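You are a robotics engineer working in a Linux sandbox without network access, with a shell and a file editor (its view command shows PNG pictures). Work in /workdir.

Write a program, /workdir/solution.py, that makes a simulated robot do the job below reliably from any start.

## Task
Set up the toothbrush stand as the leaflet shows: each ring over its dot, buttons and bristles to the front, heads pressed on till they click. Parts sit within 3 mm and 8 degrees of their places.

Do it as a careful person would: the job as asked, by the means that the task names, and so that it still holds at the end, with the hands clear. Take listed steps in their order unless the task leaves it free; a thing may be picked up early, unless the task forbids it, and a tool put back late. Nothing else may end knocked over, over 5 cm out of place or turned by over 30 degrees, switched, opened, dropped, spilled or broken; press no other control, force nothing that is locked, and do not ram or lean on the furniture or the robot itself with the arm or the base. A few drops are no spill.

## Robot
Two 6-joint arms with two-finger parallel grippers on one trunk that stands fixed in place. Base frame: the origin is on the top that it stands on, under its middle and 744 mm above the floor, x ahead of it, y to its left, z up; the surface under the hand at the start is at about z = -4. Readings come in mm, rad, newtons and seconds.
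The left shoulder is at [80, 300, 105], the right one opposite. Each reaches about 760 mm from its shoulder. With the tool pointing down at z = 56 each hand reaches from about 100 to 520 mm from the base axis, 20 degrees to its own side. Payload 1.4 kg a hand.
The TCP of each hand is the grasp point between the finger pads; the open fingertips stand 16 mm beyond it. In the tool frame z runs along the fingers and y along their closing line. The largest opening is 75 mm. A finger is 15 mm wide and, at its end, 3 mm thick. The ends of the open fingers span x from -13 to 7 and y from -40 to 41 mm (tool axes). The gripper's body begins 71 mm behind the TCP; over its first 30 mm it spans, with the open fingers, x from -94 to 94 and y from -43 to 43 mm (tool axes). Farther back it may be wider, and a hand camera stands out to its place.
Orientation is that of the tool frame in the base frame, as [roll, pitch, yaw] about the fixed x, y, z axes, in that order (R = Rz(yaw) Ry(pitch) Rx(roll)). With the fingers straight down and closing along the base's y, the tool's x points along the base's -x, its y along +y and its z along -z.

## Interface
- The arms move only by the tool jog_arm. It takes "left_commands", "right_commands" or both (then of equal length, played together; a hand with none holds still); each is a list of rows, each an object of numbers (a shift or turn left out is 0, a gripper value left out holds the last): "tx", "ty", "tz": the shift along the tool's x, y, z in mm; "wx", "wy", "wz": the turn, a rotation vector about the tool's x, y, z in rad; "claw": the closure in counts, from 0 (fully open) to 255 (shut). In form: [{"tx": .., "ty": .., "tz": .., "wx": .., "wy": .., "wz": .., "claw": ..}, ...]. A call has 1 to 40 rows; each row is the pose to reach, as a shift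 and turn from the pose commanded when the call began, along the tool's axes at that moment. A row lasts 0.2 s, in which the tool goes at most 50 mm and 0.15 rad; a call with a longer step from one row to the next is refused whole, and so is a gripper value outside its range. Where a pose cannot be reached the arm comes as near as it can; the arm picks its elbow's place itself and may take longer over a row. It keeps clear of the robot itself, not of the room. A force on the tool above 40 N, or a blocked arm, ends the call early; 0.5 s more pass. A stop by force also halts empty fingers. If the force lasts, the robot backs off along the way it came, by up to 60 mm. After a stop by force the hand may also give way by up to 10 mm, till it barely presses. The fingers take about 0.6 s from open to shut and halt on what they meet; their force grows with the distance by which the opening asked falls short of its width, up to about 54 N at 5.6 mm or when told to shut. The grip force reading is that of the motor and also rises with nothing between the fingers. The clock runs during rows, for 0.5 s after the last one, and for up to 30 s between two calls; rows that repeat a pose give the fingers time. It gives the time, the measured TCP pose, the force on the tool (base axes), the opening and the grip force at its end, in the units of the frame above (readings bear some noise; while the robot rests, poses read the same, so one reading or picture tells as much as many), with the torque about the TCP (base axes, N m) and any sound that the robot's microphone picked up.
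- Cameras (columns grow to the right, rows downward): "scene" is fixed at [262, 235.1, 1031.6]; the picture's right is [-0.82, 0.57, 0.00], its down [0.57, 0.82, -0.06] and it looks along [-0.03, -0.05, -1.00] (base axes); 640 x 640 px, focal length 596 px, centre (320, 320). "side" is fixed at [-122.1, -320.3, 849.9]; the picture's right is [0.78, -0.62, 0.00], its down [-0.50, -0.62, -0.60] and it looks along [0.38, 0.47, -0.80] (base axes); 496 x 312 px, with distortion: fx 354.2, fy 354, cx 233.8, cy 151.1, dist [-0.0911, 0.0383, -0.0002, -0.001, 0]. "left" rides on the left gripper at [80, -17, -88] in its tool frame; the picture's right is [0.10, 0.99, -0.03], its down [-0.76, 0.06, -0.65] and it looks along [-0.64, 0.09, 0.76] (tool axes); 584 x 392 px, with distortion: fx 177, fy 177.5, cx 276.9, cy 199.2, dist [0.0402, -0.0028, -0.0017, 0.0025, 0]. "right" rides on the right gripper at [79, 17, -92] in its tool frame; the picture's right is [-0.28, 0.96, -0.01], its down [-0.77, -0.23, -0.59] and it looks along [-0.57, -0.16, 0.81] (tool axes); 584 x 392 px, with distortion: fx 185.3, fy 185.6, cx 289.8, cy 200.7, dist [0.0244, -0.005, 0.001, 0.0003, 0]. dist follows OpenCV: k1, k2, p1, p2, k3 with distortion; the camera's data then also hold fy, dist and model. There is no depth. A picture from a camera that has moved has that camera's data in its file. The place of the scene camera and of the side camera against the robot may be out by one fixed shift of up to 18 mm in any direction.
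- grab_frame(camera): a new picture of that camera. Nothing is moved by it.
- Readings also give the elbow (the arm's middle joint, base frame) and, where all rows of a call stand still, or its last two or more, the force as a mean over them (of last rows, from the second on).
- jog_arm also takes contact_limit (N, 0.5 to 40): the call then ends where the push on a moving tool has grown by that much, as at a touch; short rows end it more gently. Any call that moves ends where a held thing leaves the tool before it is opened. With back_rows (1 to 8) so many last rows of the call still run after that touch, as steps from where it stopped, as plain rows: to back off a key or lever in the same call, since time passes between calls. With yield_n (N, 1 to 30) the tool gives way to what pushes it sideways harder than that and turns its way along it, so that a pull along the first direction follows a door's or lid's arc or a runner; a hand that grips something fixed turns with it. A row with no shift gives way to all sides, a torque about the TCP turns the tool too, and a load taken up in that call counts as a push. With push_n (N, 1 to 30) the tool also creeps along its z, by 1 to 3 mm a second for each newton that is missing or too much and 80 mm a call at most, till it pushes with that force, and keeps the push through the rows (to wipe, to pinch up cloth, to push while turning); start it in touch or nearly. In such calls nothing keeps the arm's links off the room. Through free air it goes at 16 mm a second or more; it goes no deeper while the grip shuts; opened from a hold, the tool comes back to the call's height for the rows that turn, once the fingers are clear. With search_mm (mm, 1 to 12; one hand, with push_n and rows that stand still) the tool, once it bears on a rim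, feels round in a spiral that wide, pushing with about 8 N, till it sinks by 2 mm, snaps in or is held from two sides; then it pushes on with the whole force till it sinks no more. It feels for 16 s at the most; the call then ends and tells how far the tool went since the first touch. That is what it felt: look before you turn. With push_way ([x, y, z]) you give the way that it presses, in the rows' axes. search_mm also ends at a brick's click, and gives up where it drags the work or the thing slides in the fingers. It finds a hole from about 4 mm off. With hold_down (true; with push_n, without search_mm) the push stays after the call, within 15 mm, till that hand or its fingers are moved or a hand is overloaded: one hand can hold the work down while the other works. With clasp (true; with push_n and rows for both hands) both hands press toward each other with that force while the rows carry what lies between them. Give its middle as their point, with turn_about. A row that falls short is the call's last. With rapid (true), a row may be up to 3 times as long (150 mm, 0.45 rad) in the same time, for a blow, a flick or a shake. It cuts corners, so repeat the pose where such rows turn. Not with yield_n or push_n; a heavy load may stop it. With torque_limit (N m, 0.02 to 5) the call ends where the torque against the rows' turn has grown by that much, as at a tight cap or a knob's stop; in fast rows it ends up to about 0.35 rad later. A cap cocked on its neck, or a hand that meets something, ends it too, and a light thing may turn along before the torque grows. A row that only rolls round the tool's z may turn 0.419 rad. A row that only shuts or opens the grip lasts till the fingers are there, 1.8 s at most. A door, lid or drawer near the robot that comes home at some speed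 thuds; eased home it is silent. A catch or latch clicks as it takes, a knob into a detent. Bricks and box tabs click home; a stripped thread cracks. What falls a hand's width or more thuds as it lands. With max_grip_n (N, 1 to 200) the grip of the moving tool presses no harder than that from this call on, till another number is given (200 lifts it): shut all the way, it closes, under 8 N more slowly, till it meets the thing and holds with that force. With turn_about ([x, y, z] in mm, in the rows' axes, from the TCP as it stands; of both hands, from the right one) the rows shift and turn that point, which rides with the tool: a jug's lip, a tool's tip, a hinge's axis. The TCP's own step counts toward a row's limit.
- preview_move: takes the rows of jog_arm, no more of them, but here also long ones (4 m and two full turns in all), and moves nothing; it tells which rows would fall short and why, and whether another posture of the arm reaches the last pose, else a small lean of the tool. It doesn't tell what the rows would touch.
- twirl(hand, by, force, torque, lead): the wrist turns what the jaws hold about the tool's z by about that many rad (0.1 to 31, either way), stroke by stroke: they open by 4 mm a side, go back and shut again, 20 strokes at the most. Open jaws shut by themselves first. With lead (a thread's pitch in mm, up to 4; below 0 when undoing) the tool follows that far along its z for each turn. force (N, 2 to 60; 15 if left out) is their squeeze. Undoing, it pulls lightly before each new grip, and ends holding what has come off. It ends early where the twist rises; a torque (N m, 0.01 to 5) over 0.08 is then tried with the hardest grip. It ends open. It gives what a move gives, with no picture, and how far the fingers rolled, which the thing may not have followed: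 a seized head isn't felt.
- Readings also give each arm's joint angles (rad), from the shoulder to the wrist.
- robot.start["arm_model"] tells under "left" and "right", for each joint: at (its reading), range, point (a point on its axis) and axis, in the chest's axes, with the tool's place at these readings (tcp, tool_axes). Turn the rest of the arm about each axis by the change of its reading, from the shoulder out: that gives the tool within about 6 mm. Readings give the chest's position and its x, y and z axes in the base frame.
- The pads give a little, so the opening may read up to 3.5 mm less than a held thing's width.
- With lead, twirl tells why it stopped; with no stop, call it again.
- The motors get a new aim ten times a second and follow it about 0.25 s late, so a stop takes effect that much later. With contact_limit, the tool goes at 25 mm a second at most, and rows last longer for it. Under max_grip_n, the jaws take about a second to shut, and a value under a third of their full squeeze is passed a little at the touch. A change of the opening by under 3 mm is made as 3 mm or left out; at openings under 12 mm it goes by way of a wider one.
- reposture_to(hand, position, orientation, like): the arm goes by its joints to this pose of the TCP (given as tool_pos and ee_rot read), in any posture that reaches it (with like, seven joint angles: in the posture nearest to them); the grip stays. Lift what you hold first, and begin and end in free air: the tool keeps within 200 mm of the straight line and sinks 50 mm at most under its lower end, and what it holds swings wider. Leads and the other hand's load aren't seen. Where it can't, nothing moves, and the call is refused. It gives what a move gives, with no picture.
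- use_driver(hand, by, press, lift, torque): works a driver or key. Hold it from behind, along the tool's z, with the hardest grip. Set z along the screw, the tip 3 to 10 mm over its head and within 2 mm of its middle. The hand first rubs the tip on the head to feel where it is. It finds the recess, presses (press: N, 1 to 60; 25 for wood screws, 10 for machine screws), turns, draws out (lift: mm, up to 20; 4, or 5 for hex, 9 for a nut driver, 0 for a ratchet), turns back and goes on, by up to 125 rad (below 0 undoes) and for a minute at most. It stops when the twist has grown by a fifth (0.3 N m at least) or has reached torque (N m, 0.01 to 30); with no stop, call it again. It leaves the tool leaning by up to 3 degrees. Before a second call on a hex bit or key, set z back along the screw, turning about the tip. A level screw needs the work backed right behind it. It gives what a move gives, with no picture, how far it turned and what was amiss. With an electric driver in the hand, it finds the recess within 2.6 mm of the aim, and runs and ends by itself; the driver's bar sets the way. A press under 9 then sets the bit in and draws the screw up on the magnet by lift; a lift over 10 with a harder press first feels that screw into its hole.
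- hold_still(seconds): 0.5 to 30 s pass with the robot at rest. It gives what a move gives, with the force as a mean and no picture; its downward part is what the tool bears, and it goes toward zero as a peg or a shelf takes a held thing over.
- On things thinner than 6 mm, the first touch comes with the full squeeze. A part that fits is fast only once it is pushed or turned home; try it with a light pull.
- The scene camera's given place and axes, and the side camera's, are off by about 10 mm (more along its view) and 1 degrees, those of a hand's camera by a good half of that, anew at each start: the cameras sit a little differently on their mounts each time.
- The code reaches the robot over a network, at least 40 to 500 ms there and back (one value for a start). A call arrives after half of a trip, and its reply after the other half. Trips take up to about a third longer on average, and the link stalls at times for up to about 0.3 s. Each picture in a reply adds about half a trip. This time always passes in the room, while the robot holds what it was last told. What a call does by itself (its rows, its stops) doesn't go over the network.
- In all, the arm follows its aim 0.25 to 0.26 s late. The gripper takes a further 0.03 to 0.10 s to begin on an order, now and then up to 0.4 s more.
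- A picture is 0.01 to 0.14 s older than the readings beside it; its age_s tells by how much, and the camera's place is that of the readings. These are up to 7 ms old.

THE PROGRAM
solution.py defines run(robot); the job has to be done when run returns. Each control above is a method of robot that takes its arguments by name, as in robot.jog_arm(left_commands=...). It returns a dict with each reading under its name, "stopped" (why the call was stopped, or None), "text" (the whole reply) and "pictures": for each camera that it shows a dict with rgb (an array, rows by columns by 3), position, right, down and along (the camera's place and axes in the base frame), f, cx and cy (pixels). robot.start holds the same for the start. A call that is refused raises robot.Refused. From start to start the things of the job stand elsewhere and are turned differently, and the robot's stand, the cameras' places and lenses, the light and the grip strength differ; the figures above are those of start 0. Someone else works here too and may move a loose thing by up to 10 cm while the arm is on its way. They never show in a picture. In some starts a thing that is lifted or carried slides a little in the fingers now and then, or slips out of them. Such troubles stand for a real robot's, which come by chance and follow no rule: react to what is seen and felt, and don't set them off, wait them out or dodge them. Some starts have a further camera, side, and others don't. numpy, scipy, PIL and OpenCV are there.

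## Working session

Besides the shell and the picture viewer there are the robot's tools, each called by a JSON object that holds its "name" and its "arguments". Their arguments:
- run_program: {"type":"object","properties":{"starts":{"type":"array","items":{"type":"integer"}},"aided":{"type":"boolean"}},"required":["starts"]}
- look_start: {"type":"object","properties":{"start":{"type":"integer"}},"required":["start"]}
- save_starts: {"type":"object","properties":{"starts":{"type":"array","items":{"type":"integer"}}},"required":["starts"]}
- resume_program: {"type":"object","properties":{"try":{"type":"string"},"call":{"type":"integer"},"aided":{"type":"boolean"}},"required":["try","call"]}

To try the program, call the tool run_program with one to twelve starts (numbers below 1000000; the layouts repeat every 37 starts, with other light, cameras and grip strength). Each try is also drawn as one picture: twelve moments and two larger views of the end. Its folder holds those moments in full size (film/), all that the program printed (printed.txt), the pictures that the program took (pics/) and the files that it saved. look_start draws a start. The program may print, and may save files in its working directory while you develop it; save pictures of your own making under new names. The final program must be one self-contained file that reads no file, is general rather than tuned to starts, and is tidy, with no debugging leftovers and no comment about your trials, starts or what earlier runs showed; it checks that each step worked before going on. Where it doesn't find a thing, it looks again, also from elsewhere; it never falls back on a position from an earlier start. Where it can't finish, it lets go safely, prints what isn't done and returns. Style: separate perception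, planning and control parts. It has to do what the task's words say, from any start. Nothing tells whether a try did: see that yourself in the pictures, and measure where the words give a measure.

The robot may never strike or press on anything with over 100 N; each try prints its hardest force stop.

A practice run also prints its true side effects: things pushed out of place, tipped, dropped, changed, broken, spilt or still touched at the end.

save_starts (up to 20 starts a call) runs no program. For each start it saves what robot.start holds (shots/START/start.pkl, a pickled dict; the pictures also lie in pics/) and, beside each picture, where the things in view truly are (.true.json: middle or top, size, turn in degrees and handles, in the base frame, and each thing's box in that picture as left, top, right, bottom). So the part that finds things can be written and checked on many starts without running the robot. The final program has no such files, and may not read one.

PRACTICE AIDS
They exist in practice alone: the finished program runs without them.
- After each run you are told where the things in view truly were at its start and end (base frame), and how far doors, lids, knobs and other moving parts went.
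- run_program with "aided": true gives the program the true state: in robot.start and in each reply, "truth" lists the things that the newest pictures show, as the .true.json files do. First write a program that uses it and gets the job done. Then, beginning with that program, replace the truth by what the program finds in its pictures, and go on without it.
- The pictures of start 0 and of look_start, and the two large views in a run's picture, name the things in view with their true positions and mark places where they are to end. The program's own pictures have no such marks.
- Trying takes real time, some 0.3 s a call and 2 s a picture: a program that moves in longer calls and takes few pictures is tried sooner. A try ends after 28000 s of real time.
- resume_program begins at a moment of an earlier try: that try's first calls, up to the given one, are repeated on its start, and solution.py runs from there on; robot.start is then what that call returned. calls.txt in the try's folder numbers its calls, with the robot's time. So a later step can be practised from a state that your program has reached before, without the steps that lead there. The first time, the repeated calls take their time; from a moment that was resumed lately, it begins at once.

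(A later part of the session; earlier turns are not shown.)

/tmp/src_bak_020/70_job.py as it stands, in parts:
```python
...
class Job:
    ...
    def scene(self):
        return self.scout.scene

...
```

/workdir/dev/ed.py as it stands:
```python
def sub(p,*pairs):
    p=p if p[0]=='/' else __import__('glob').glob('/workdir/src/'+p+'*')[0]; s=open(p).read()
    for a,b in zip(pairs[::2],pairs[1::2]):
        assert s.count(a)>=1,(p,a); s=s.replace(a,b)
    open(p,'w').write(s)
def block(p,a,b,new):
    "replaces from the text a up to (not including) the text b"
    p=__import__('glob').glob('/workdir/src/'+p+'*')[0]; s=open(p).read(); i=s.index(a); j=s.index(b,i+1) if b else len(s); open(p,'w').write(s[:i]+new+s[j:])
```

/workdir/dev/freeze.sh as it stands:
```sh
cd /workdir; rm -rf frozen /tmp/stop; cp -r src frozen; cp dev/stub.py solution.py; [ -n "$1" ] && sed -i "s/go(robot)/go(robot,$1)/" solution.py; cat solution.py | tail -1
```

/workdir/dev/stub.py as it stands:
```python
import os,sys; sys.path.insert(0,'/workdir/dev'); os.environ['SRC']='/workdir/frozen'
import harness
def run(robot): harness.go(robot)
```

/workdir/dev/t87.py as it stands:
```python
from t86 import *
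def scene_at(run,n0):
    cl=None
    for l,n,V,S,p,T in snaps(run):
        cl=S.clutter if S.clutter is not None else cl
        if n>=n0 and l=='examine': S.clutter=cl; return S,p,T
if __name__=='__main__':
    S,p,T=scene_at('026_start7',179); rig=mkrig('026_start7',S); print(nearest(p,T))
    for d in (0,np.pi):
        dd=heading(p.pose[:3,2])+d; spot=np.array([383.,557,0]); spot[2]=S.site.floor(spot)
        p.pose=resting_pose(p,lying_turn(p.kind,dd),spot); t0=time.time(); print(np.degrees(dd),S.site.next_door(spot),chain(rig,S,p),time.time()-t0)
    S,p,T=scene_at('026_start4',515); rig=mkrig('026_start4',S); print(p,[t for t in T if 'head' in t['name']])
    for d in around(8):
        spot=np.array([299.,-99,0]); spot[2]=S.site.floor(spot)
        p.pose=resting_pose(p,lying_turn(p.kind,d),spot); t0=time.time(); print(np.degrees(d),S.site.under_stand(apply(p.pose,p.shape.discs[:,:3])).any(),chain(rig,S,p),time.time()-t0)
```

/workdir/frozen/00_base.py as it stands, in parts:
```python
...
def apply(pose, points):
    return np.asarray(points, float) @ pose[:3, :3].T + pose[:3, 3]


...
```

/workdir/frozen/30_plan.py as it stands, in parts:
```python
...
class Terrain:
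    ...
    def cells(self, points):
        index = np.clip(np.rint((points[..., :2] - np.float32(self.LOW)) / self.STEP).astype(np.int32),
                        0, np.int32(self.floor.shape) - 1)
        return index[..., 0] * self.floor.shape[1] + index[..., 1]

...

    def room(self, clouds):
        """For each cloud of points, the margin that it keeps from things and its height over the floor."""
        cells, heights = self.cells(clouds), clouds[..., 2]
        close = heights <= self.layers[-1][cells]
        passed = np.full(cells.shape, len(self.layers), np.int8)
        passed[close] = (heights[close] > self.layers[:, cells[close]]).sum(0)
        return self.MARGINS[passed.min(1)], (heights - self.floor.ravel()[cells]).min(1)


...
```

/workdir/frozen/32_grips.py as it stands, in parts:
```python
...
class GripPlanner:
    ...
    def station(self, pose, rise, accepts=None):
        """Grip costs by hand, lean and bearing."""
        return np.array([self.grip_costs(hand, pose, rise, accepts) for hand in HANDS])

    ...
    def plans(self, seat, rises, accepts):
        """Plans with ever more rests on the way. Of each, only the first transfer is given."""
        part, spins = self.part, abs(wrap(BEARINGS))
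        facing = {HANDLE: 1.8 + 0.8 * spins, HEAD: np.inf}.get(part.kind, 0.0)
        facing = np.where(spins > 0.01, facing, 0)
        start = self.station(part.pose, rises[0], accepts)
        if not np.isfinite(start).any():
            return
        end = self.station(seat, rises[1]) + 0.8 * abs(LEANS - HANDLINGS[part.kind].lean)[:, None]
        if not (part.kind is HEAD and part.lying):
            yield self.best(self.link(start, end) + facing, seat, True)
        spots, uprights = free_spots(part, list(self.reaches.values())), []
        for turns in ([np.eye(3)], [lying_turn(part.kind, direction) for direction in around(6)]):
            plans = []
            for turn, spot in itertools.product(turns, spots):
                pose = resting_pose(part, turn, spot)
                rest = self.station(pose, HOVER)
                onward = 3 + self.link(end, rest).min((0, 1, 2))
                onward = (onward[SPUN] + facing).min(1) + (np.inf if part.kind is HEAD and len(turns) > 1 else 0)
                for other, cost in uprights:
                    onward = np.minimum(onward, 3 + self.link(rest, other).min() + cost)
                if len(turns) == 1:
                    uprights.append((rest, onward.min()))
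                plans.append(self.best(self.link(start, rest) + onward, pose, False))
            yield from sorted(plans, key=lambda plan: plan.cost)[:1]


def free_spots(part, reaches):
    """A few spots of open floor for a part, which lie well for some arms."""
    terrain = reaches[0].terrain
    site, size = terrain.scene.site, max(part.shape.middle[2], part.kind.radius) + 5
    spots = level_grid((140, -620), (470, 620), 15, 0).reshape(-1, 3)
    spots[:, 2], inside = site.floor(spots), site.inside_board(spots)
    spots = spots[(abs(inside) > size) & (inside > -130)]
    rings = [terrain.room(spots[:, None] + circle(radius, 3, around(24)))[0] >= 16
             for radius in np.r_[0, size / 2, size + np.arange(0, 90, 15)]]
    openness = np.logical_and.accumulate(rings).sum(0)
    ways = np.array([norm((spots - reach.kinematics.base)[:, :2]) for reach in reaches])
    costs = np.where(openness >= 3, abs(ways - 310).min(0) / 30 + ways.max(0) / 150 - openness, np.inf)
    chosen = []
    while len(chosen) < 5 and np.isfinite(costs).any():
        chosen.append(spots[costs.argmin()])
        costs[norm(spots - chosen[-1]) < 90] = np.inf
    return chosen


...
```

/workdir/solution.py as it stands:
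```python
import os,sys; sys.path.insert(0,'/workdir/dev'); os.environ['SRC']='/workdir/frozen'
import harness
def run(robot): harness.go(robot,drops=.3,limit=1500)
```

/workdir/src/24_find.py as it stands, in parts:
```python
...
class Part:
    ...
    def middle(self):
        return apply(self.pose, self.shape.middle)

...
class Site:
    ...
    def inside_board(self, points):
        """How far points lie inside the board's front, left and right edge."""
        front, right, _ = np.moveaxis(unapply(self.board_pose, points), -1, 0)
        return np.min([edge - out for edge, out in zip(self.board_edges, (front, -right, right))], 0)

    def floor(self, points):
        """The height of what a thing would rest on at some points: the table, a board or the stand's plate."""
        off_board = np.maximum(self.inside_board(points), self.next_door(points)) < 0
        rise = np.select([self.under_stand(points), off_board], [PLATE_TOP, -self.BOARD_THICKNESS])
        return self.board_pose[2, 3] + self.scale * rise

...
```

```bash
cd /workdir/dev && python - <<'E'
from ed import *
sub('32',"""    site, size = terrain.scene.site, max(part.shape.middle[2], part.kind.radius) + 5
""","""    site, size, half_length = terrain.scene.site, part.kind.radius + 8, part.shape.middle[2]
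""","""size + np.arange(0, 90, 15)]]
    openness = np.logical_and.accumulate(rings).sum(0)
""","""np.arange(size, half_length + 90, 15)]]
    openness = np.logical_and.accumulate(rings).sum(0) - 2 * (abs(site.inside_board(spots)) < half_length + 5)
""","""                rest = self.station(pose, HOVER)
""","""                if not terrain.bears(replace(part, pose=pose)):
                    continue
                rest = self.station(pose, HOVER)
""","""        spots, uprights = free_spots(part, list(self.reaches.values())), []
""","""        spots, uprights, terrain = free_spots(part, list(self.reaches.values())), [], self.reaches["left"].terrain
""")
sub('30',"""    def room(self, clouds):
        \"\"\"For each cloud""","""    def bears(self, part):
        \"\"\"Whether a part would rest on level floor, well clear of all else.\"\"\"
        rims = apply(part.pose, part.shape.rims())
        return self.room(rims)[0].min() >= 16 and np.ptp(self.floor.ravel()[self.cells(rims)]) < 1

    def room(self, clouds):
        \"\"\"For each cloud""")
E
python t87.py | head -3;(python t46.py 0 > o0.txt 2>&1 & python t46.py 1 > o1.txt 2>&1; wait); cat o0.txt o1.txt | sed 's/|[a-z][a-z] [LR][0-5] \([^r]\)/\1/g;s/|[a-z][a-z] [LR][0-5] \([^r]\)/\1/g'
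```

```text
{'name': 'toothbrush handle', 'centre': [384.0, 557.0, 9.0], 'size': [27.0, 27.0, 152.0], 'yaw': 101.0, 'tilt': 91, 'foot_top_z': [-11.0, 28.0]}
-168.20713512919986 -13.761322526168783  L10 rest[380. 370.  82.] L1 1.8161470890045166
11.792864870800154 -13.761322526168783  L12 rest[380. 370.  20.]LY L4 5.555319786071777
t3 [1.0, -0.3] |ri L3 |he R6 rest[140. -65.  35.] L2 |he R6 rest[ 290. -125.   44.] R2 |cu R1 |cu L8 rest[170. 115.  23.]LY L2 21s
t1 [1.3, -0.0] |ri L2 |he L3 |co R2 13s
t4 [1.3, -0.6] |ri L2 |he R3 |co R2 12s
t9 [1.3, -0.3] |ri L2 |he R4 |co R1 12s
19 [1.3, -0.6] |ri L3 |he R7 |he R7 rest[ 335. -140.   35.] R2 |cu L1 25s
21 [1.3, -1.3] |ri L3 |he R4 |he R6 rest[ 350. -185.   38.] R2 |cu L1 15s
24 [1.3, -1.3] |ri R3 |he R2 |he R7 rest[ 350. -410.   42.] R2 |co R5 rest[ 350. -425.   19.] R1 20s
13 [1.3, -1.3] |ri R2 |he R6 rest[ 320. -125.   35.] R2 |co R5 rest[ 320. -125.   13.] R1 |co R5 rest[ 380. -245.   11.]LY R2 19s
t2 [1.0, -0.6] |ri L3 |he R4 |he R7 rest[ 425. -200.   37.] R2 |cu L1 13s
t5 [1.0, -0.3] |ri L3 |he R6 |co R3 17s
12 [1.3, -0.3] |ri L2 |ri L6 rest[335. 385.   7.] L3 |co L1 |co L6 rest[350. 310.  16.] L1 17s
20 [1.3, -1.3] |ri R3 |he R6 rest[245. -50.  45.] R2 |he R6 rest[245. -50.  45.] R2 |cu R1 13s
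23 [1.3, -1.3] |ri R2 |he R4 |co R3 11s
30 [1.3, -1.3] |ri L3 |he R3 |he R7 rest[ 365. -245.   45.] R2 |co R6 rest[ 380. -245.   20.]LY R3 21s
```

```bash
cd /workdir; sh dev/freeze.sh 'drops=.25,limit=1400'
```

```text
def run(robot): harness.go(robot,drops=.25,limit=1400)
```

{"name": "run_program", "arguments": {"starts": [4,7,50,8,11,14], "aided": true}}

```text
start 4: the program ran to its end; ended at 1889 s after 868 calls; force stops 0; side effects: none; picture: runs/027_start4/film.png
truly, at the start (base frame, mm): toothbrush handle middle [269.0, 348.0, 79.0], turned -47.0 degrees; pink ring middle [311.0, 244.0, 12.0], turned 162.0 degrees; brush cover middle [-6.0, -128.0, 12.0], turned 7.0 degrees; toothbrush handle middle [338.0, 337.0, 79.0], turned -31.0 degrees; teal ring middle [266.0, 244.0, 12.0], turned 25.0 degrees; brush cover middle [118.0, -29.0, 12.0], turned -53.0 degrees; toothbrush handle middle [406.0, 326.0, 79.0], turned 91.0 degrees; yellow ring middle [416.0, 235.0, 12.0], turned -95.0 degrees; brush cover middle [337.0, -186.0, 21.0], turned -1.0 degrees; mint rinsing cup middle [369.0, -6.0, 44.0], turned 26.0 degrees; mint rinsing cup middle [435.0, -179.0, 44.0], turned -173.0 degrees; brush head middle [179.0, -204.0, 42.0], turned -66.0 degrees; brush head middle [262.0, -225.0, 42.0], turned -54.0 degrees; brush head middle [316.0, -220.0, 42.0], turned -44.0 degrees; toothbrush work board middle [420.0, 29.0, 10.0], turned -99.0 degrees; toothbrush stand middle [265.0, 53.0, 26.0], turned -99.0 degrees
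truly, at the end (base frame, mm): toothbrush handle middle [275.0, 52.0, 96.0], turned -99.0 degrees; pink ring middle [284.0, 103.0, 144.0], turned 101.0 degrees; brush cover middle [274.0, 53.0, 207.0], turned -96.0 degrees; toothbrush handle middle [267.0, 1.0, 96.0], turned -100.0 degrees; teal ring middle [275.0, 51.0, 144.0], turned 67.0 degrees; brush cover middle [265.0, 0.0, 206.0], turned -92.0 degrees; toothbrush handle middle [283.0, 103.0, 96.0], turned -98.0 degrees; yellow ring middle [267.0, 0.0, 144.0], turned -149.0 degrees; brush cover middle [282.0, 104.0, 207.0], turned 71.0 degrees; mint rinsing cup middle [283.0, 170.0, 61.0], turned -75.0 degrees; mint rinsing cup middle [247.0, -62.0, 61.0], turned -133.0 degrees; brush head middle [282.0, 103.0, 183.0], turned -99.0 degrees; brush head middle [274.0, 52.0, 183.0], turned -100.0 degrees; brush head middle [266.0, 1.0, 183.0], turned -99.0 degrees; blue pyjama shorts middle [213.0, -494.0, 32.0], its own corners (two of the hem, then the upper outer ends) [[195.0, -540.0, 1.0], [313.0, -553.0, 1.0], [343.0, -447.0, 4.0], [200.0, -398.0, 3.0]], the middle of its top edge [292.0, -485.0, 1.0], 19% lying open; green coupling middle [259.0, 597.0, 17.0], turned -113.0 degrees
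[257] pink ring (left): the left arm was stopped: INJECTED drop
[362] white head (middle): the right arm was stopped: INJECTED drop
[787] mint cup (left): the left arm was stopped: INJECTED drop
[865] The toothbrush stand is set up.
calls 865 cpu 206 real 2089 mem 433

start 7: the program ran to its end; ended at 3069 s after 1407 calls; force stops 0; side effects: teeth cover is still touched; picture: runs/027_start7/film.png
truly, at the start (base frame, mm): toothbrush handle middle [159.0, 451.0, 82.0], turned 153.0 degrees; pink ring middle [237.0, 386.0, 10.0], turned -162.0 degrees; brush cover middle [221.0, -205.0, 20.0], turned -95.0 degrees; toothbrush handle middle [233.0, 458.0, 82.0], turned 140.0 degrees; teal ring middle [316.0, 392.0, 10.0], turned -164.0 degrees; brush cover middle [343.0, -240.0, 11.0], turned 70.0 degrees; toothbrush handle middle [306.0, 465.0, 82.0], turned -35.0 degrees; yellow ring middle [192.0, 361.0, 10.0], turned -140.0 degrees; brush cover middle [422.0, -100.0, 20.0], turned -170.0 degrees; mint rinsing cup middle [396.0, 163.0, 44.0], turned -154.0 degrees; mint rinsing cup middle [349.0, 21.0, 44.0], turned -9.0 degrees; brush head middle [230.0, -152.0, 42.0], turned -140.0 degrees; brush head middle [285.0, -146.0, 42.0], turned 2.0 degrees; brush head middle [375.0, -138.0, 42.0], turned -115.0 degrees; blue pyjama shorts middle [329.0, -397.0, 30.0], its own corners (two of the hem, then the upper outer ends) [[323.0, -445.0, -2.0], [440.0, -429.0, -2.0], [444.0, -319.0, 1.0], [293.0, -307.0, 0.0]], the middle of its top edge [403.0, -369.0, -2.0], 19% lying open; toothbrush leaflet middle [560.0, 236.0, 137.0], turned -85.0 degrees
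truly, at the end (base frame, mm): toothbrush handle middle [239.0, 202.0, 100.0], turned -84.0 degrees; pink ring middle [239.0, 201.0, 152.0], turned -150.0 degrees; brush cover middle [237.0, 202.0, 218.0], turned 104.0 degrees; toothbrush handle middle [245.0, 146.0, 100.0], turned -86.0 degrees; teal ring middle [245.0, 146.0, 152.0], turned -158.0 degrees; brush cover middle [243.0, 147.0, 218.0], turned 166.0 degrees; toothbrush handle middle [250.0, 92.0, 100.0], turned -84.0 degrees; yellow ring middle [250.0, 91.0, 152.0], turned -119.0 degrees; brush cover middle [249.0, 91.0, 257.0], turned -100.0 degrees; mint rinsing cup middle [396.0, 163.0, 44.0], turned -154.0 degrees; mint rinsing cup middle [370.0, -49.0, 44.0], turned -6.0 degrees; brush head middle [243.0, 146.0, 192.0], turned -84.0 degrees; brush head middle [248.0, 92.0, 192.0], turned -85.0 degrees; brush head middle [237.0, 202.0, 192.0], turned -84.0 degrees; toothbrush stand middle [233.0, 145.0, 25.0], turned -85.0 degrees; toothbrush work board middle [400.0, 161.0, 8.0], turned -85.0 degrees
[96] white handle (right): the left arm was stopped: INJECTED drop
[155] white handle (middle): the left arm was stopped: INJECTED drop
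[446] white head (left): the white head seems to have been moved
[478] white head (left): the left arm was stopped: INJECTED drop
[536] white head (left): the left arm was stopped: stopped in row 7 (left hand): the held thing left the tool; the commanded pose is now
[752] blue cover (left): the right arm was stopped: stopped in row 15 (right hand): the held thing left the tool; the commanded pose is 
calls 1401 cpu 359 real 3540 mem 465

start 50: the program ran to its end; ended at 1482 s after 597 calls; force stops 0; side effects: none; picture: runs/027_start50/film.png
truly, at the start (base frame, mm): toothbrush handle middle [218.0, -30.0, 72.0], turned 36.0 degrees; pink ring middle [258.0, -124.0, 3.0], turned 161.0 degrees; brush cover middle [31.0, -455.0, 3.0], turned 65.0 degrees; toothbrush handle middle [289.0, -39.0, 72.0], turned 37.0 degrees; teal ring middle [357.0, -148.0, 3.0], turned -153.0 degrees; brush cover middle [75.0, -692.0, 3.0], turned 101.0 degrees; toothbrush handle middle [360.0, -47.0, 72.0], turned 38.0 degrees; yellow ring middle [200.0, -111.0, 3.0], turned 73.0 degrees; brush cover middle [351.0, -588.0, 12.0], turned -53.0 degrees; mint rinsing cup middle [379.0, -354.0, 36.0], turned -99.0 degrees; mint rinsing cup middle [300.0, -532.0, 36.0], turned 129.0 degrees; brush head middle [147.0, -643.0, 34.0], turned -96.0 degrees; brush head middle [204.0, -654.0, 34.0], turned -44.0 degrees; brush head middle [280.0, -666.0, 34.0], turned -120.0 degrees; dosing pump middle [484.0, 376.0, 54.0], turned -97.0 degrees; toothbrush work board middle [387.0, -353.0, 1.0], turned -97.0 degrees
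truly, at the end (base frame, mm): toothbrush handle middle [230.0, -388.0, 89.0], turned -97.0 degrees; pink ring middle [243.0, -282.0, 139.0], turned 40.0 degrees; brush cover middle [31.0, -455.0, 3.0], turned 65.0 degrees; toothbrush handle middle [237.0, -335.0, 89.0], turned -97.0 degrees; teal ring middle [237.0, -335.0, 139.0], turned 97.0 degrees; brush cover middle [241.0, -282.0, 203.0], turned 177.0 degrees; toothbrush handle middle [243.0, -282.0, 89.0], turned -96.0 degrees; yellow ring middle [230.0, -389.0, 139.0], turned -93.0 degrees; brush cover middle [235.0, -335.0, 203.0], turned -104.0 degrees; mint rinsing cup middle [241.0, -215.0, 53.0], turned -82.0 degrees; mint rinsing cup middle [212.0, -453.0, 53.0], turned 33.0 degrees; brush head middle [301.0, -476.0, 6.0], turned -103.0 degrees; brush head middle [241.0, -282.0, 179.0], turned -96.0 degrees; brush head middle [235.0, -335.0, 179.0], turned -99.0 degrees; toothbrush stand middle [226.0, -334.0, 18.0], turned -97.0 degrees; blue coupling middle [296.0, 256.0, 7.0], turned -95.0 degrees
[233] teal ring (middle): the right arm was stopped: INJECTED drop
[249] teal ring (middle): the teal ring seems to have been moved
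[430] white head (right): the right arm was stopped: INJECTED drop
[443] white head (right): the part cannot be gripped where it is
[447] white head (right): the part cannot be gripped where it is
[451] white head (right): the part cannot be gripped where it is
[595] Not done: white head (right), blue cover (right).
calls 595 cpu 275 real 1691 mem 430

start 8: the program ran to its end; ended at 3729 s after 1411 calls; force stops 0; side effects: teeth cup is still touched; picture: runs/027_start8/film.png
truly, at the start (base frame, mm): toothbrush handle middle [254.0, 168.0, 78.0], turned 86.0 degrees; pink ring middle [234.0, 110.0, 7.0], turned 131.0 degrees; brush cover middle [147.0, -477.0, 16.0], turned -13.0 degrees; toothbrush handle middle [327.0, 158.0, 78.0], turned 33.0 degrees; teal ring middle [373.0, 79.0, 7.0], turned 94.0 degrees; brush cover middle [253.0, -401.0, 16.0], turned 4.0 degrees; toothbrush handle middle [400.0, 149.0, 78.0], turned 55.0 degrees; yellow ring middle [312.0, 77.0, 7.0], turned -124.0 degrees; brush cover middle [368.0, -397.0, 16.0], turned 154.0 degrees; mint rinsing cup middle [390.0, -190.0, 41.0], turned -130.0 degrees; mint rinsing cup middle [354.0, -312.0, 41.0], turned -165.0 degrees; brush head middle [194.0, -439.0, 39.0], turned -27.0 degrees; brush head middle [246.0, -435.0, 39.0], turned -93.0 degrees; brush head middle [333.0, -466.0, 39.0], turned -139.0 degrees; pink coupling middle [398.0, 335.0, 11.0], turned -82.0 degrees; orange coupling middle [298.0, 301.0, 11.0], turned -141.0 degrees
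truly, at the end (base frame, mm): toothbrush handle middle [255.0, 50.0, 14.0], turned -63.0 degrees; pink ring middle [277.0, -92.0, 147.0], turned 178.0 degrees; brush cover middle [269.0, -146.0, 213.0], turned 130.0 degrees; toothbrush handle middle [276.0, -92.0, 96.0], turned -98.0 degrees; teal ring middle [271.0, -146.0, 147.0], turned -167.0 degrees; brush cover middle [275.0, -92.0, 213.0], turned 116.0 degrees; toothbrush handle middle [270.0, -147.0, 96.0], turned -97.0 degrees; yellow ring middle [203.0, 31.0, 13.0], turned 111.0 degrees; brush cover middle [368.0, -397.0, 16.0], turned 154.0 degrees; mint rinsing cup middle [151.0, 72.0, 17.0], turned -27.0 degrees; mint rinsing cup middle [242.0, -269.0, 58.0], turned -170.0 degrees; brush head middle [275.0, -92.0, 188.0], turned -100.0 degrees; brush head middle [269.0, -147.0, 188.0], turned -96.0 degrees; brush head middle [165.0, 14.0, 6.0], turned -36.0 degrees; orange coupling middle [298.0, 301.0, 11.0], turned -142.0 degrees; toothbrush stand middle [258.0, -145.0, 22.0], turned -97.0 degrees
[98] white handle (right): the right arm was stopped: INJECTED drop
[132] white handle (right): the white handle is not where it should be
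[152] white handle (right): the white handle seems to have been moved
[252] white handle (left): the left arm was stopped: INJECTED drop
[288] white handle (left): the yellow ring seems to have been moved
[467] yellow ring (right): the yellow ring seems to have been moved
calls 1401 cpu 546 real 4103 mem 467

start 11: the program ran to its end; ended at 2187 s after 1044 calls; force stops 0; side effects: none; picture: runs/027_start11/film.png
truly, at the start (base frame, mm): toothbrush handle middle [204.0, 387.0, 80.0], turned -156.0 degrees; pink ring middle [259.0, 306.0, 9.0], turned -1.0 degrees; brush cover middle [32.0, -129.0, 10.0], turned 166.0 degrees; toothbrush handle middle [276.0, 389.0, 80.0], turned 38.0 degrees; teal ring middle [177.0, 297.0, 9.0], turned -76.0 degrees; brush cover middle [149.0, -276.0, 10.0], turned -110.0 degrees; toothbrush handle middle [349.0, 390.0, 80.0], turned -151.0 degrees; yellow ring middle [346.0, 311.0, 9.0], turned 104.0 degrees; brush cover middle [431.0, -76.0, 19.0], turned 168.0 degrees; mint rinsing cup middle [401.0, 171.0, 43.0], turned 166.0 degrees; mint rinsing cup middle [391.0, -160.0, 43.0], turned -110.0 degrees; brush head middle [188.0, -236.0, 41.0], turned -99.0 degrees; brush head middle [298.0, -207.0, 41.0], turned -151.0 degrees; brush head middle [346.0, -215.0, 41.0], turned -73.0 degrees; blue pyjama shorts middle [304.0, -464.0, 29.0], its own corners (two of the hem, then the upper outer ends) [[295.0, -512.0, -2.0], [413.0, -504.0, -2.0], [425.0, -395.0, 1.0], [275.0, -372.0, -1.0]], the middle of its top edge [381.0, -442.0, -2.0], 19% lying open; toothbrush leaflet middle [579.0, 148.0, 133.0], turned -89.0 degrees
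truly, at the end (base frame, mm): toothbrush handle middle [264.0, 84.0, 97.0], turned -89.0 degrees; pink ring middle [263.0, 138.0, 148.0], turned -33.0 degrees; brush cover middle [263.0, 29.0, 213.0], turned 78.0 degrees; toothbrush handle middle [266.0, 30.0, 97.0], turned -89.0 degrees; teal ring middle [412.0, 142.0, 9.0], turned -55.0 degrees; brush cover middle [149.0, -276.0, 10.0], turned -110.0 degrees; toothbrush handle middle [263.0, 138.0, 97.0], turned -89.0 degrees; yellow ring middle [266.0, 29.0, 148.0], turned 133.0 degrees; brush cover middle [262.0, 138.0, 213.0], turned -65.0 degrees; mint rinsing cup middle [121.0, 217.0, 20.0], turned 5.0 degrees; mint rinsing cup middle [255.0, -39.0, 60.0], turned -64.0 degrees; brush head middle [335.0, -56.0, 21.0], turned -94.0 degrees; brush head middle [262.0, 138.0, 188.0], turned -89.0 degrees; brush head middle [264.0, 30.0, 188.0], turned -89.0 degrees; blue pyjama shorts middle [304.0, -464.0, 29.0], its own corners (two of the hem, then the upper outer ends) [[295.0, -512.0, -2.0], [413.0, -504.0, -2.0], [425.0, -395.0, 1.0], [275.0, -372.0, -1.0]], the middle of its top edge [381.0, -442.0, -2.0], 19% lying open; green coupling middle [174.0, 591.0, 13.0], turned -110.0 degrees
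[286] teal ring (middle): the left arm was stopped: INJECTED drop
[370] teal ring (middle): the left arm was stopped: INJECTED drop
[394] teal ring (middle): the left arm was stopped: INJECTED drop
[418] teal ring (middle): the left arm was stopped: stopped in row 30 (left hand): the held thing left the tool; the commanded pose is n
[442] pink ring (left): the left arm was stopped: INJECTED drop
[495] teal ring (middle): the left arm was stopped: INJECTED drop
[1035] Not done: teal ring (middle), white head (middle), blue cover (middle), mint cup (left).
calls 1035 cpu 321 real 2229 mem 452

start 14: the program ran to its end; ended at 4200 s after 1407 calls; force stops 0; side effects: teeth cup is still touched; picture: runs/027_start14/film.png
truly, at the start (base frame, mm): toothbrush handle middle [194.0, 475.0, 82.0], turned 152.0 degrees; pink ring middle [203.0, 375.0, 10.0], turned 89.0 degrees; brush cover middle [329.0, -76.0, 19.0], turned 87.0 degrees; toothbrush handle middle [268.0, 475.0, 82.0], turned -125.0 degrees; teal ring middle [274.0, 402.0, 10.0], turned -133.0 degrees; brush cover middle [197.0, -234.0, 10.0], turned -159.0 degrees; toothbrush handle middle [342.0, 476.0, 82.0], turned 23.0 degrees; yellow ring middle [329.0, 408.0, 10.0], turned 30.0 degrees; brush cover middle [444.0, -75.0, 19.0], turned -155.0 degrees; mint rinsing cup middle [387.0, 414.0, 44.0], turned -116.0 degrees; mint rinsing cup middle [394.0, 42.0, 44.0], turned -50.0 degrees; brush head middle [205.0, -132.0, 42.0], turned -156.0 degrees; brush head middle [275.0, -134.0, 42.0], turned -99.0 degrees; brush head middle [337.0, -164.0, 42.0], turned -128.0 degrees; blue pyjama shorts middle [289.0, -385.0, 29.0], its own corners (two of the hem, then the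 upper outer ends) [[279.0, -433.0, -2.0], [397.0, -426.0, -2.0], [410.0, -317.0, 1.0], [261.0, -292.0, 0.0]], the middle of its top edge [366.0, -363.0, -2.0], 19% lying open; toothbrush work board middle [408.0, 165.0, 8.0], turned -90.0 degrees
truly, at the end (base frame, mm): toothbrush handle middle [253.0, 164.0, 99.0], turned -90.0 degrees; pink ring middle [252.0, 220.0, 151.0], turned 126.0 degrees; brush cover middle [250.0, 219.0, 218.0], turned 87.0 degrees; toothbrush handle middle [252.0, 219.0, 99.0], turned -90.0 degrees; teal ring middle [253.0, 164.0, 151.0], turned -108.0 degrees; brush cover middle [229.0, 77.0, 35.0], turned -81.0 degrees; toothbrush handle middle [253.0, 109.0, 99.0], turned -90.0 degrees; yellow ring middle [253.0, 109.0, 151.0], turned 83.0 degrees; brush cover middle [251.0, 164.0, 218.0], turned -143.0 degrees; mint rinsing cup middle [242.0, 40.0, 62.0], turned 147.0 degrees; mint rinsing cup middle [241.0, 290.0, 84.0], turned -50.0 degrees; brush head middle [251.0, 220.0, 192.0], turned -90.0 degrees; brush head middle [201.0, -7.0, 13.0], turned 42.0 degrees; brush head middle [251.0, 164.0, 192.0], turned -92.0 degrees; toothbrush stand middle [240.0, 164.0, 25.0], turned -90.0 degrees; toothbrush work board middle [408.0, 165.0, 8.0], turned -90.0 degrees
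[95] white handle (right): the left arm was stopped: INJECTED drop
[183] white handle (middle): the left arm was stopped: INJECTED drop
[484] white head (right): the right arm was stopped: INJECTED drop
[511] white head (right): the left arm was stopped: INJECTED drop
[579] white head (right): the left arm was stopped: INJECTED drop
[853] white head (right): the part is not in sight
calls 1401 cpu 917 real 4360 mem 467
```

```bash
cd /workdir && cat > dev/ev.sh <<'E'
cd /workdir/runs; for r in $@; do echo "$r: $(grep -a PRINT $r/log.txt | sed -e 's/PRINT //; s/the .* arm was stopped.*held thing.*/SLIP/; s/the .* arm was stopped.*INJ.*/DROP/; s/the part cannot be gripped where it is/NOGRIP/; s/ (\(.\)[a-z]*): /.\1 /; s/the .* has slid.*/SLID/; s/the [a-z]* *\([a-z]*\) seems to have been moved/MOVED-\1/; s/the .* is not where it should be/GONE/; s/the part is not in sight/UNSEEN/; s/the .* does not go down/JAM/; s/ \(white\|blue\|mint\|pink\|teal\|yellow\) / /' | cut -c1-70 | awk '{k=$2$3$4$5; if(k!=p) printf "%s; ", $0; else printf "+"; p=k}')"; done
E
sh dev/ev.sh '027_*'; cat src/26_scene.py | sed -n 1,157p
```

```text
027_start11: 286 ring.m DROP; ++418 ring.m SLIP; 442 ring.l DROP; 495 ring.m DROP; 508 ring.m NOGRIP; +++586 head.r DROP; 659 cover.l MOVED-cover; 827 cup.l SLIP; 828 cup.l the mint cup has slipped out; 851 cup.l DROP; ++912 cup.l SLIP; 960 cup.r SLIP; 961 cup.r the mint cup has slipped out; 1008 cup.l NOGRIP; +++1035 Not done: ring (middle), white head (middle), blue cover (middle); 
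027_start14: 95 handle.r DROP; 183 handle.m DROP; 484 head.r DROP; ++853 head.r UNSEEN; +1185 cover.m JAM; 1221 cover.m DROP; 1298 cover.m JAM; 
027_start4: 257 ring.l DROP; 362 head.m DROP; 787 cup.l DROP; 865 The toothbrush stand is set up.; 
027_start50: 233 ring.m DROP; 249 ring.m MOVED-ring; 430 head.r DROP; 443 head.r NOGRIP; +++++595 Not done: head (right), blue cover (right).; 
027_start7: 96 handle.r DROP; 155 handle.m DROP; 446 head.l MOVED-head; 478 head.l DROP; 536 head.l SLIP; 752 cover.l SLIP; 815 cover.m DROP; +953 cover.m JAM; 1017 cover.r DROP; 1108 cover.r JAM; ++
027_start8: 98 handle.r DROP; 132 handle.r GONE; 152 handle.r MOVED-handle; 252 handle.l DROP; 288 handle.l MOVED-ring; 467 ring.r MOVED-ring; 499 ring.r DROP; 630 head.l DROP; 728 head.m DROP; 870 head.r DROP; 933 head.r MOVED-head; 972 head.r the right arm was stopped: row 1 (row 1: the arm would meet; 999 head.r GONE; 1015 head.r NOGRIP; +1095 cup.l MOVED-cup; 1115 cup.l DROP; +1209 cup.r SLIP; 1210 cup.r the mint cup has slipped out; 1290 cup.l DROP; 1333 cup.l the left arm was stopped: row 1 (row 1: the arm would meet ; 1376 cup.l DROP; 


# ======================================================================================
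# Perception: what is known of the work place
# ======================================================================================

class Scene:
    """The site, the parts found so far, and whatever else stands around."""

    SURE, LIKELY, FAINT = 0.5, 0.3, 0.2

    def __init__(self, site, palette):
        self.site, self.palette = site, palette
        self.kit = ([(CUP, "mint")] * 2 + [(HANDLE, "white")] * 3 + [(HEAD, "white")] * 3 + [(COVER, "blue")] * 3
                    + [(RING, colour) for colour in site.dot_colours])
        self.parts, self.refuted, self.clutter = [], [], []

    def others(self, part):
        return [other for other in self.parts if other is not part]

    def missing(self):
        wanted = list(self.kit)
        for part in self.parts:
            wanted.remove((part.kind, part.colour))
        return wanted

    def on_stand(self, without=None):
        return [part for part in self.others(without) if self.site.under_stand(part.middle)]

    def forget(self, part):
        if part in self.parts:
            self.parts.remove(part)
            self.refuted.append(part)

    def is_new(self, guess):
        """Whether a guess is of a missing sort, leaves room for the known parts, and has not twice proved wrong."""
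        errors = sum(old.kind is guess.kind and norm(old.middle - guess.middle) < 10 for old in self.refuted)
        return ((guess.kind, guess.colour) in self.missing() and errors < 2
                and not self.site.looks_like(guess.colour, guess.middle)
                and not any(guess.overlaps(part) for part in self.parts))

    def guesses(self, views, ground, earlier=()):
        """Where, over a grid of the floor, some pictures might show missing parts; the likeliest come first."""
        found = find_parts(self.missing(), views, self.palette, self.site, self.parts, ground, earlier)
        for guess in filter(self.is_new, found):
            yield self.settle_on_floor(guess, best_views(views, guess.middle, 8), self.parts)

    def discover(self, views):
        """Adds the missing parts that the pictures show for sure, and returns the doubtful guesses."""
        doubtful, count = [], len(self.parts)
        middle = self.site.pose[1, 3]
        for guess in self.guesses(views, level_grid((-110, middle - 600), (640, middle + 600), 3, 0)):
            if guess.score > self.LIKELY:
                (self.parts if guess.score > self.SURE else doubtful).append(guess)
        return self.discover(views) if self.missing() and len(self.parts) > count else doubtful

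    def settle_on_floor(self, part, views, others):
        """The best of the ways in which a part can rest where it was seen: either end up, or lying either way."""
        others = [other for other in others if not other.overlaps(part)]
        choices = []
        for way in (part, end_for_end(part))[:1 + (part.lying or part.kind in (COVER, CUP))]:
            axis = way.pose[:3, 2]
            turn = lying_turn(way.kind, heading(axis)) if way.lying else rot_x(np.pi * (axis[2] < 0))
            way = replace(way, pose=resting_pose(way, turn, np.r_[way.middle[:2], self.site.floor(way.middle)]))
            choices.append(fit_part(way, views, self.palette, others, resting_freedom(way)))
        return max(choices, key=lambda choice: choice.score - 0.1 * (choice.pose[2, 2] < -0.7))

    def reconsider(self, fit, views, others):
        """A doubtful fit, or a clearly better one that lies a little aside or leans on something."""
        if fit.score > self.SURE + 0.1:
            return fit
        size = np.sqrt(fit.kind.radius * max(fit.shape.middle[2], fit.kind.radius))
        aside = align_freely(fit, views, self.palette, others, (6, 6, 0), 0)
        fits = [(0, fit), (0.03, fit_part(aside, views, self.palette, others, resting_freedom(aside)))]
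        for start in (fit, end_for_end(fit))[:1 + fit.lying]:
            leaning = align_freely(start, views, self.palette, others, 0.7 * size, 0.2)
            leaning = fit_part(leaning, views, self.palette, others, np.diag([2, 2, 2, 0.05, 0.05, 0.05]))
            fits.append((0.03, self.settle_on_floor(leaning, views, others)))
            if abs(leaning.pose[2, 2]) < np.cos(0.12) and self.site.height_of(leaning) > -4:
                fits.append((0.15, leaning))
        return max(fits, key=lambda row: row[1].score - row[0])[1]

    def refine(self, fit, views, others):
        """A fit to close-ups, thought over; an upright head is turned as its bristles show."""
        fit = self.reconsider(fit, views, others)
        if fit.kind is not HEAD or fit.lying:
            return fit
        fit = sharpen(find_bristles(fit, views), views, self.palette, others, np.diag([1, 1, 0.5, 0, 0, 0.03]))
        return follow_bristles(fit, views)

    def levelling(self, views):
        """The small turn of all that was seen which makes the floor level and the handles plumb."""
        centre = self.site.pose[:3, 3]
        rows = [[0, 1 / 0.005, 0, 0], [0, 0, 1 / 0.003, 0]]
        for part in self.parts:
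            sway = 0.03 * (part.kind is HANDLE and not part.lying)
            pose = fit_outline(part.shape, part.pose, best_views(views, part.middle, 12),
                               np.diag([3, 3, 3, sway, sway, 0.1]), self.others(part), 2.5).pose
            rise = self.site.height_of(replace(part, pose=pose))
            rows.append(np.r_[1, (part.middle - centre)[:2], rise] / 0.7)
            if sway:
                rows += list(np.c_[np.eye(3)[1:], -pose[:2, 2]] / 0.004)
        rows, weights = np.array(rows), np.ones((len(rows), 1))
        for _ in range(5):
            plane = np.linalg.lstsq(weights * rows[:, :3], weights * rows[:, 3:])[0]
            weights = (1 + (rows[:, :3] @ plane - rows[:, 3:]) ** 2 / 4) ** -0.5
        return turned_about(centre, [-plane[2, 0], plane[1, 0], 0])

    def refit(self, views):
        site = self.site
        site.pose = site.board_pose = fit_outline(site.shape, site.pose, best_views(views, site.pose[:3, 3], 14),
                                                  np.diag([2, 2, 2, 0, 0, 0.02]), reach=2).pose
        self.parts = [self.settle_on_floor(part, best_views(views, part.middle, 8), self.parts) for part in self.parts]

    def out_of_place(self, view):
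        """The parts that a picture should show plainly, but does not."""
        gone = []
        for part in self.parts:
            points = apply(part.pose, part.shape.outline(unapply(part.pose, view.eye), marks=False)[0])
            if (view.pixel_size(part.middle) < 1.8 and len(points) > 5
                    and open_to_view(view, points, self.others(part)).mean() > 0.6
                    and sharpen(part, [view], self.palette, self.others(part), 2 * np.eye(6, 3)).score < self.FAINT):
                gone.append(part)
        return gone

    def fit_at_seat(self, part, seat, views):
        """The best fit of a part that is in its seat, or stuck at some height over it."""
        others, freedom = self.others(part), np.diag([1, 1, 1.5, 0.005, 0.005, 0.2 * part.kind.keyed])
        home = replace(part, pose=make_pose(rot_z(heading(part.pose[:3, 0])), seat[:3, 3]))
        if part.kind is HANDLE:
            home = face_forward(home, views, others)
        fits = [sharpen(replace(home, pose=shifted(home.pose, rise * UP)), views, self.palette, others, freedom)
                for rise in (0, 9, 18)]
        return max(fits, key=lambda fit: fit.score + 0.07 * (fit is fits[0]))

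    def fit_in_hand(self, part, view, pivot, slides=(0,), swings=(0,)):
        """The best fit of a held part that has slid down by one of some ways, and swung about the pads."""
        hinge, others = view.tool[:3, 1], self.others(part)
        turns = (0.03 * hinge, 0.015 * np.cross(hinge, UP), 0.1 * part.kind.keyed * part.pose[:3, 2])
        freedom = np.column_stack([np.eye(6, 3) * [1, 1, 2]]
                                  + [np.r_[np.cross(turn, part.middle - pivot), turn] for turn in turns])
        fits = [(sharpen(replace(part, pose=turned_about(pivot, swing * hinge) @ shifted(part.pose, -slide * UP)),
                         [view], self.palette, others, freedom), swing) for slide in slides for swing in swings]
        return max(fits, key=lambda row: row[0].support + 0.4 * row[0].contrast - 0.2 * abs(row[1]))[0]

    def fit_stand(self, views, pivot, held=None, doubt=1.3):
        """Fits the stand with all that is on it; the pose of the fit is its motion."""
        return fit_outline(Group(self.site, self.on_stand(held)), np.eye(4), views,
                           np.diag([doubt, doubt, 1.3, 0.003, 0.003, doubt / 400]), [held] * bool(held), 2 + doubt, pivot)

    def move_stand(self, pose):
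        """Takes the stand, with all that is on it, to a new place on the board."""
        level = make_pose(rot_z(heading(pose[:3, 0])), np.r_[pose[:2, 3], self.site.pose[2, 3]])
        motion = level @ invert(self.site.pose)
        for thing in self.on_stand() + [self.site]:
            thing.pose = motion @ thing.pose
```

```bash
cd /workdir && sed -n 1,59p src/24_find.py; sed -n '208,$p' src/24_find.py; cat dev/t84.py
```

```text
# ======================================================================================
# Perception: finding the stand and the parts
# ======================================================================================

@dataclass(eq=False)
class Part:
    """A part as it was last seen, with how well its colour stood out and the share of its outline that lay on edges."""
    kind: Kind
    colour: str
    shape: Shape
    pose: np.ndarray
    contrast: float = 0.0
    support: float = 0.0

    def __str__(self):
        return f"{self.colour} {self.kind.name}"

    @property
    def score(self):
        return np.sqrt(max(self.contrast, 0) * max(self.support - 0.25, 0) / 0.75)

    @property
    def middle(self):
        return apply(self.pose, self.shape.middle)

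    @property
    def lying(self):
        return abs(self.pose[2, 2]) < 0.7

    def hides(self, eye, points):
        rays, offset = unit(points - eye), self.middle - eye
        if (norm(np.cross(rays, offset)) > self.shape.middle[2] + self.kind.radius).all():
            return np.zeros(len(points), bool)
        return self.shape.hides(unapply(self.pose, eye), unapply(self.pose, points), 1.0)

    def overlaps(self, other):
        mine, theirs = (apply(part.pose, part.shape.discs[:, :3]) for part in (self, other))
        return (norm(mine[:, None] - theirs) < 0.6 * (self.shape.discs[:, 6:7] + other.shape.discs[:, 6])).any()


class Group:
    """Several things that are fitted as one, in the base frame."""

    def __init__(self, site, parts):
        self.things, self.parts = [site] + parts, parts

    def outline(self, eye):
        rows = []
        for thing in self.things:
            points, outward = thing.shape.outline(unapply(thing.pose, eye))
            row = np.hstack([apply(thing.pose, points), outward @ thing.pose[:3, :3].T])
            for part in self.parts:
                row = row if part is thing else row[~part.hides(eye, row[:, :3])]
            rows.append(row)
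        return np.hsplit(np.vstack(rows), 2)


def align_by_colour(part, spot, lying, views, palette, others):
    """The best resting pose of a part near a spot."""
    def trial(direction, centre, along, across):
        rotation = lying_turn(part.kind, direction) if lying else part.pose[:3, :3]
        shifts = level_grid((-2, -2), (3, 3), 1, 0).reshape(-1, 3) * [along, across, 0] @ rot_z(direction).T
        moved = replace(part, pose=resting_pose(part, rotation, centre))
        scores = colour_contrast(moved, views, palette, others, shifts, band=0.8 * across)
        return scores.max(), direction, centre + shifts[scores.argmax()], rotation

    across = 0.3 * part.kind.radius
    along, turn = max(across, 0.25 * part.shape.middle[2] * lying), np.pi / 8
    trials = [trial(direction, spot, along, across) for direction in around(16 if lying else 1)]
    for _ in range(3):
        _, direction, centre, _ = max(trials, key=lambda row: row[0])
        along, across, turn = 0.55 * along, 0.55 * across, 0.5 * turn
        trials = [trial(direction + side * turn, centre, along, across) for side in ((-1, 0, 1) if lying else (0,))]
    contrast, _, centre, rotation = max(trials, key=lambda row: row[0])
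    return replace(part, pose=resting_pose(part, rotation, centre), contrast=contrast)


def align_freely(part, views, palette, others, step, sway):
    """A part moved, in ever smaller steps along each axis, and tilted by some sway, to where its colour shows best."""
    shifts = np.unique(np.array(list(itertools.product((-1, -0.5, 0, 0.5, 1), repeat=3))) * step, axis=0)
    tilts = np.unique(level_grid((-1, -1), (2, 2), 1, 0).reshape(-1, 3) * sway, axis=0)
    for share in 0.72 ** np.arange(7):
        trials = [replace(part, pose=part.pose @ turned_about(part.shape.middle, share * tilt)) for tilt in tilts]
        scores = np.array([colour_contrast(trial, views, palette, others, share * shifts, 0.45 * share * part.kind.radius)
                           for trial in trials])
        trial, shift = np.unravel_index((scores - 1e-4 * norm(shifts) - 1e-3 * norm(tilts)[:, None]).argmax(), scores.shape)
        part = replace(part, pose=shifted(trials[trial].pose, share * shifts[shift]))
    return part


def end_for_end(part):
    pivot = part.shape.bulk if part.kind is HANDLE else part.shape.middle
    return replace(part, pose=part.pose @ turned_about(pivot, [np.pi, 0, 0]))


def turned_on_axis(part, angle):
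    return replace(part, pose=part.pose @ make_pose(rot_z(angle)))


def face_forward(part, views, others):
    """A handle or head turned about its axis to where its dark panel or its blue bristles show."""
    angles, scale = around(72), part.shape.scale
    if part.kind is HANDLE:
        marked = circle(HANDLE.radius, np.linspace(55, 90, 5)[:, None], angles)
        plain = circle(HANDLE.radius - 1, np.linspace(106, 114, 5)[:, None], angles)
    else:
        marked = circle(np.linspace(5, 8.5, 5)[:, None], BRUSH_HEIGHT, angles)
        plain = circle(np.linspace(-2.5, -0.5, 5)[:, None], BRUSH_HEIGHT, angles)
    points = apply(part.pose, scale * np.vstack([marked, plain]))
    total, weight = np.zeros(72), np.full(72, 0.1)
    for view in views:
        step = np.subtract(*view.sample(view.tints, view.project(points)).reshape(2, 5, 72, 3).mean(1))
        worth = open_to_view(view, points[2], others) * open_to_view(view, points[7], others)
        worth = worth / view.pixel_size(points[2, 0]) ** 2
        if part.kind is HANDLE:
            facing = (unit(view.eye - points[2]) * (circle(1, 0, angles) @ part.pose[:3, :3].T)).sum(1)
            worth, sign = worth * np.maximum(facing - 0.12, 0), np.clip(step @ [-2, 2, -10] - 0.6, -0.4, 0.4)
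        else:
            sign = np.clip(step @ [-1, 1, 0], -0.15, 0.15)
        total, weight = total + worth * sign, weight + worth
    return turned_on_axis(part, angles[ndimage.gaussian_filter1d(total / weight, 5, mode="wrap").argmax()])


def tuft_points(part, view):
    """Rows of points across that side of a head's tufts which a picture shows, and how squarely it is seen."""
    sight = unit(unapply(part.pose, view.eye) - part.shape.scale * BRUSH_HEIGHT * UP)
    rows = circle(5.0, np.linspace(3.6, 7.8, 6)[:, None], np.arctan2(sight[1], -sight[2]) + np.linspace(-1, 1, 25))
    return part.shape.scale * (rows @ rot_y(np.pi / 2).T + BRUSH_HEIGHT * UP), 1 - sight[0] ** 2


def find_bristles(part, views):
    """A head turned about its axis to where close-ups show the most stripes on its tufts."""
    choices, strength = [turned_on_axis(part, angle) for angle in around(72)], np.zeros(72)
    for (k, choice), view in itertools.product(enumerate(choices), views):
        points, worth = tuft_points(choice, view)
        grey = view.sample(view.tints, view.project(apply(choice.pose, points)))[..., 2].mean(0)
        strength[k] += worth * max(abs(np.diff(grey)).sum() - 2 * np.ptp(grey), 0)
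    return choices[ndimage.gaussian_filter1d(strength, 3, mode="wrap").argmax()]


def follow_bristles(part, views):
    """A head turned a little, so that its brush runs along the stripes between the tufts."""
    turns = np.linspace(-0.35, 0.35, 71)
    strength = np.zeros(len(turns))
    for view in views:
        points, worth = tuft_points(part, view)
        middle = points.mean((0, 1))
        points = apply(part.pose, middle + (points - middle).reshape(-1, 3) @ rot_z(-turns))
        grey = view.sample(view.levels, view.project(points))[..., 0].reshape(len(turns), 6, 25)
        strength += worth * (np.diff(grey.mean(1)) ** 2).mean(1)
    return turned_on_axis(part, turns[ndimage.gaussian_filter1d(strength, 5).argmax()])


def resting_freedom(part, shift=3.0):
    """The likely errors of a part that rests on the floor."""
    freedom = np.diag([shift, shift, 0.7, 0, 0, 0.3 * (part.lying or part.kind.keyed)])
    if part.lying:
        freedom[3:, 3] = 0.3 * part.kind.keyed * part.pose[:3, 2]
        freedom[3:, 4] = 0.02 * np.cross(UP, part.pose[:3, 2])
    return freedom


def sharpen(part, views, palette, others, freedom):
    """A part fitted to the edges in some pictures, and scored by its edges and its colour."""
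    reach = max([3.0] + [min(2.2 / view.pixel_size(part.middle), 5) for view in views])
    fit = fit_outline(part.shape, part.pose, views, freedom, others, reach)
    part = replace(part, pose=fit.pose, support=fit.support)
    return replace(part, contrast=colour_contrast(part, views, palette, others)[0])


def fit_part(part, views, palette, others, freedom):
    """A part fitted to some pictures; where it has a front, that is found anew."""
    if part.kind.keyed:
        part = face_forward(sharpen(part, views, palette, others, freedom), views, others)
    return sharpen(part, views, palette, others, freedom)


def find_blobs(kind, colour, palette, tints, background, step):
    """On a grid, how much each point is the very middle of a patch of a colour against a background."""
    patch = cv2.GaussianBlur(tints, (0, 0), 0.4 * kind.radius / step)
    blobs = cv2.GaussianBlur(np.float32(palette.contrast(colour, patch, background)), (0, 0), 0.5 * kind.radius / step)
    blobs -= cv2.GaussianBlur(blobs, (0, 0), 2.0 * kind.radius / step)
    return blobs * (blobs == ndimage.maximum_filter(blobs, int(2 * kind.radius / step) | 1))


def find_parts(wanted, views, palette, site, known, ground, earlier=()):
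    """Looks over a grid of the floor for loose parts of some kinds and colours; the likeliest come first.

    They may stand out from their surroundings, or from what earlier pictures show there.
    """
    step, found = ground[1, 0, 0] - ground[0, 0, 0], []
    ground = np.dstack([ground[..., :2], site.floor(ground)])
    overhead = functools.cache(lambda level: [common_tints(group, ground + level * UP) for group in (views, earlier) if group])
    free = np.all([site.in_work_area(ground)]
                  + [norm(ground[..., :2] - part.middle[:2]) > part.kind.radius for part in known], 0)
    for (kind, colour), lying in itertools.product(dict.fromkeys(wanted), (False, True)):
        model = Part(kind, colour, part_shape(kind, site.scale), site.pose)
        height = 1.3 * kind.radius if lying else kind.plainest
        (tints, counts), *before = overhead(min((8, 24, 64, 110), key=lambda level: abs(level - height)))
        backgrounds = [cv2.GaussianBlur(tints, (0, 0), 2.0 * kind.radius / step)]
        backgrounds += [cv2.GaussianBlur(old, (0, 0), 0.4 * kind.radius / step) for old, _ in before]
        guesses = []
        for background in backgrounds:
            blobs = find_blobs(kind, colour, palette, np.where(counts[..., None] > 0, tints, background), background, step)
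            peaks = (blobs > 0.1) & free & ~site.looks_like(colour, ground)
            for spot in ground[peaks][np.argsort(-blobs[peaks])][:10 if lying else 40]:
                near = best_views(views, spot + 0.6 * height * UP, 8)
                guesses.append((align_by_colour(model, spot, lying, near, palette, known), near))
        for guess, near in sorted(guesses, key=lambda row: -row[0].contrast)[:8]:
            if guess.contrast > 0.15:
                found.append(fit_part(guess, near, palette, known, resting_freedom(guess)))
    return sorted(found, key=lambda part: -part.score)
"t84.py run:n ... crops of lost things in search snaps"
from harness import *
ims=[]
for a in sys.argv[1:]:
  run,N=a.split(':')
  for l,n,V,S,p,T in snaps(run,'search'):
    if n!=int(N): continue
    lost=[t for t in T if 'yaw' in t and any(t['name'].endswith(k.name) for k,_ in S.missing()) and min(norm(q.middle-t['centre']) for q in S.parts)>15]
    for t in lost[:1]:
        P=np.array(t['centre'],float); print(a,t['name'],P,t['tilt'],unapply(S.site.pose,P).round())
        for v in best_views(V,P,1):
            q=v.project(P).astype(int); im=cv2.copyMakeBorder(v.rgb[...,::-1].copy(),90,90,90,90,0)[q[1]:q[1]+180,q[0]:q[0]+180]; ims.append(cv2.resize(im,None,fx=1.7,fy=1.7,interpolation=cv2.INTER_CUBIC))
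    break
cv2.imwrite('../pics/a.png',np.hstack(ims))
```

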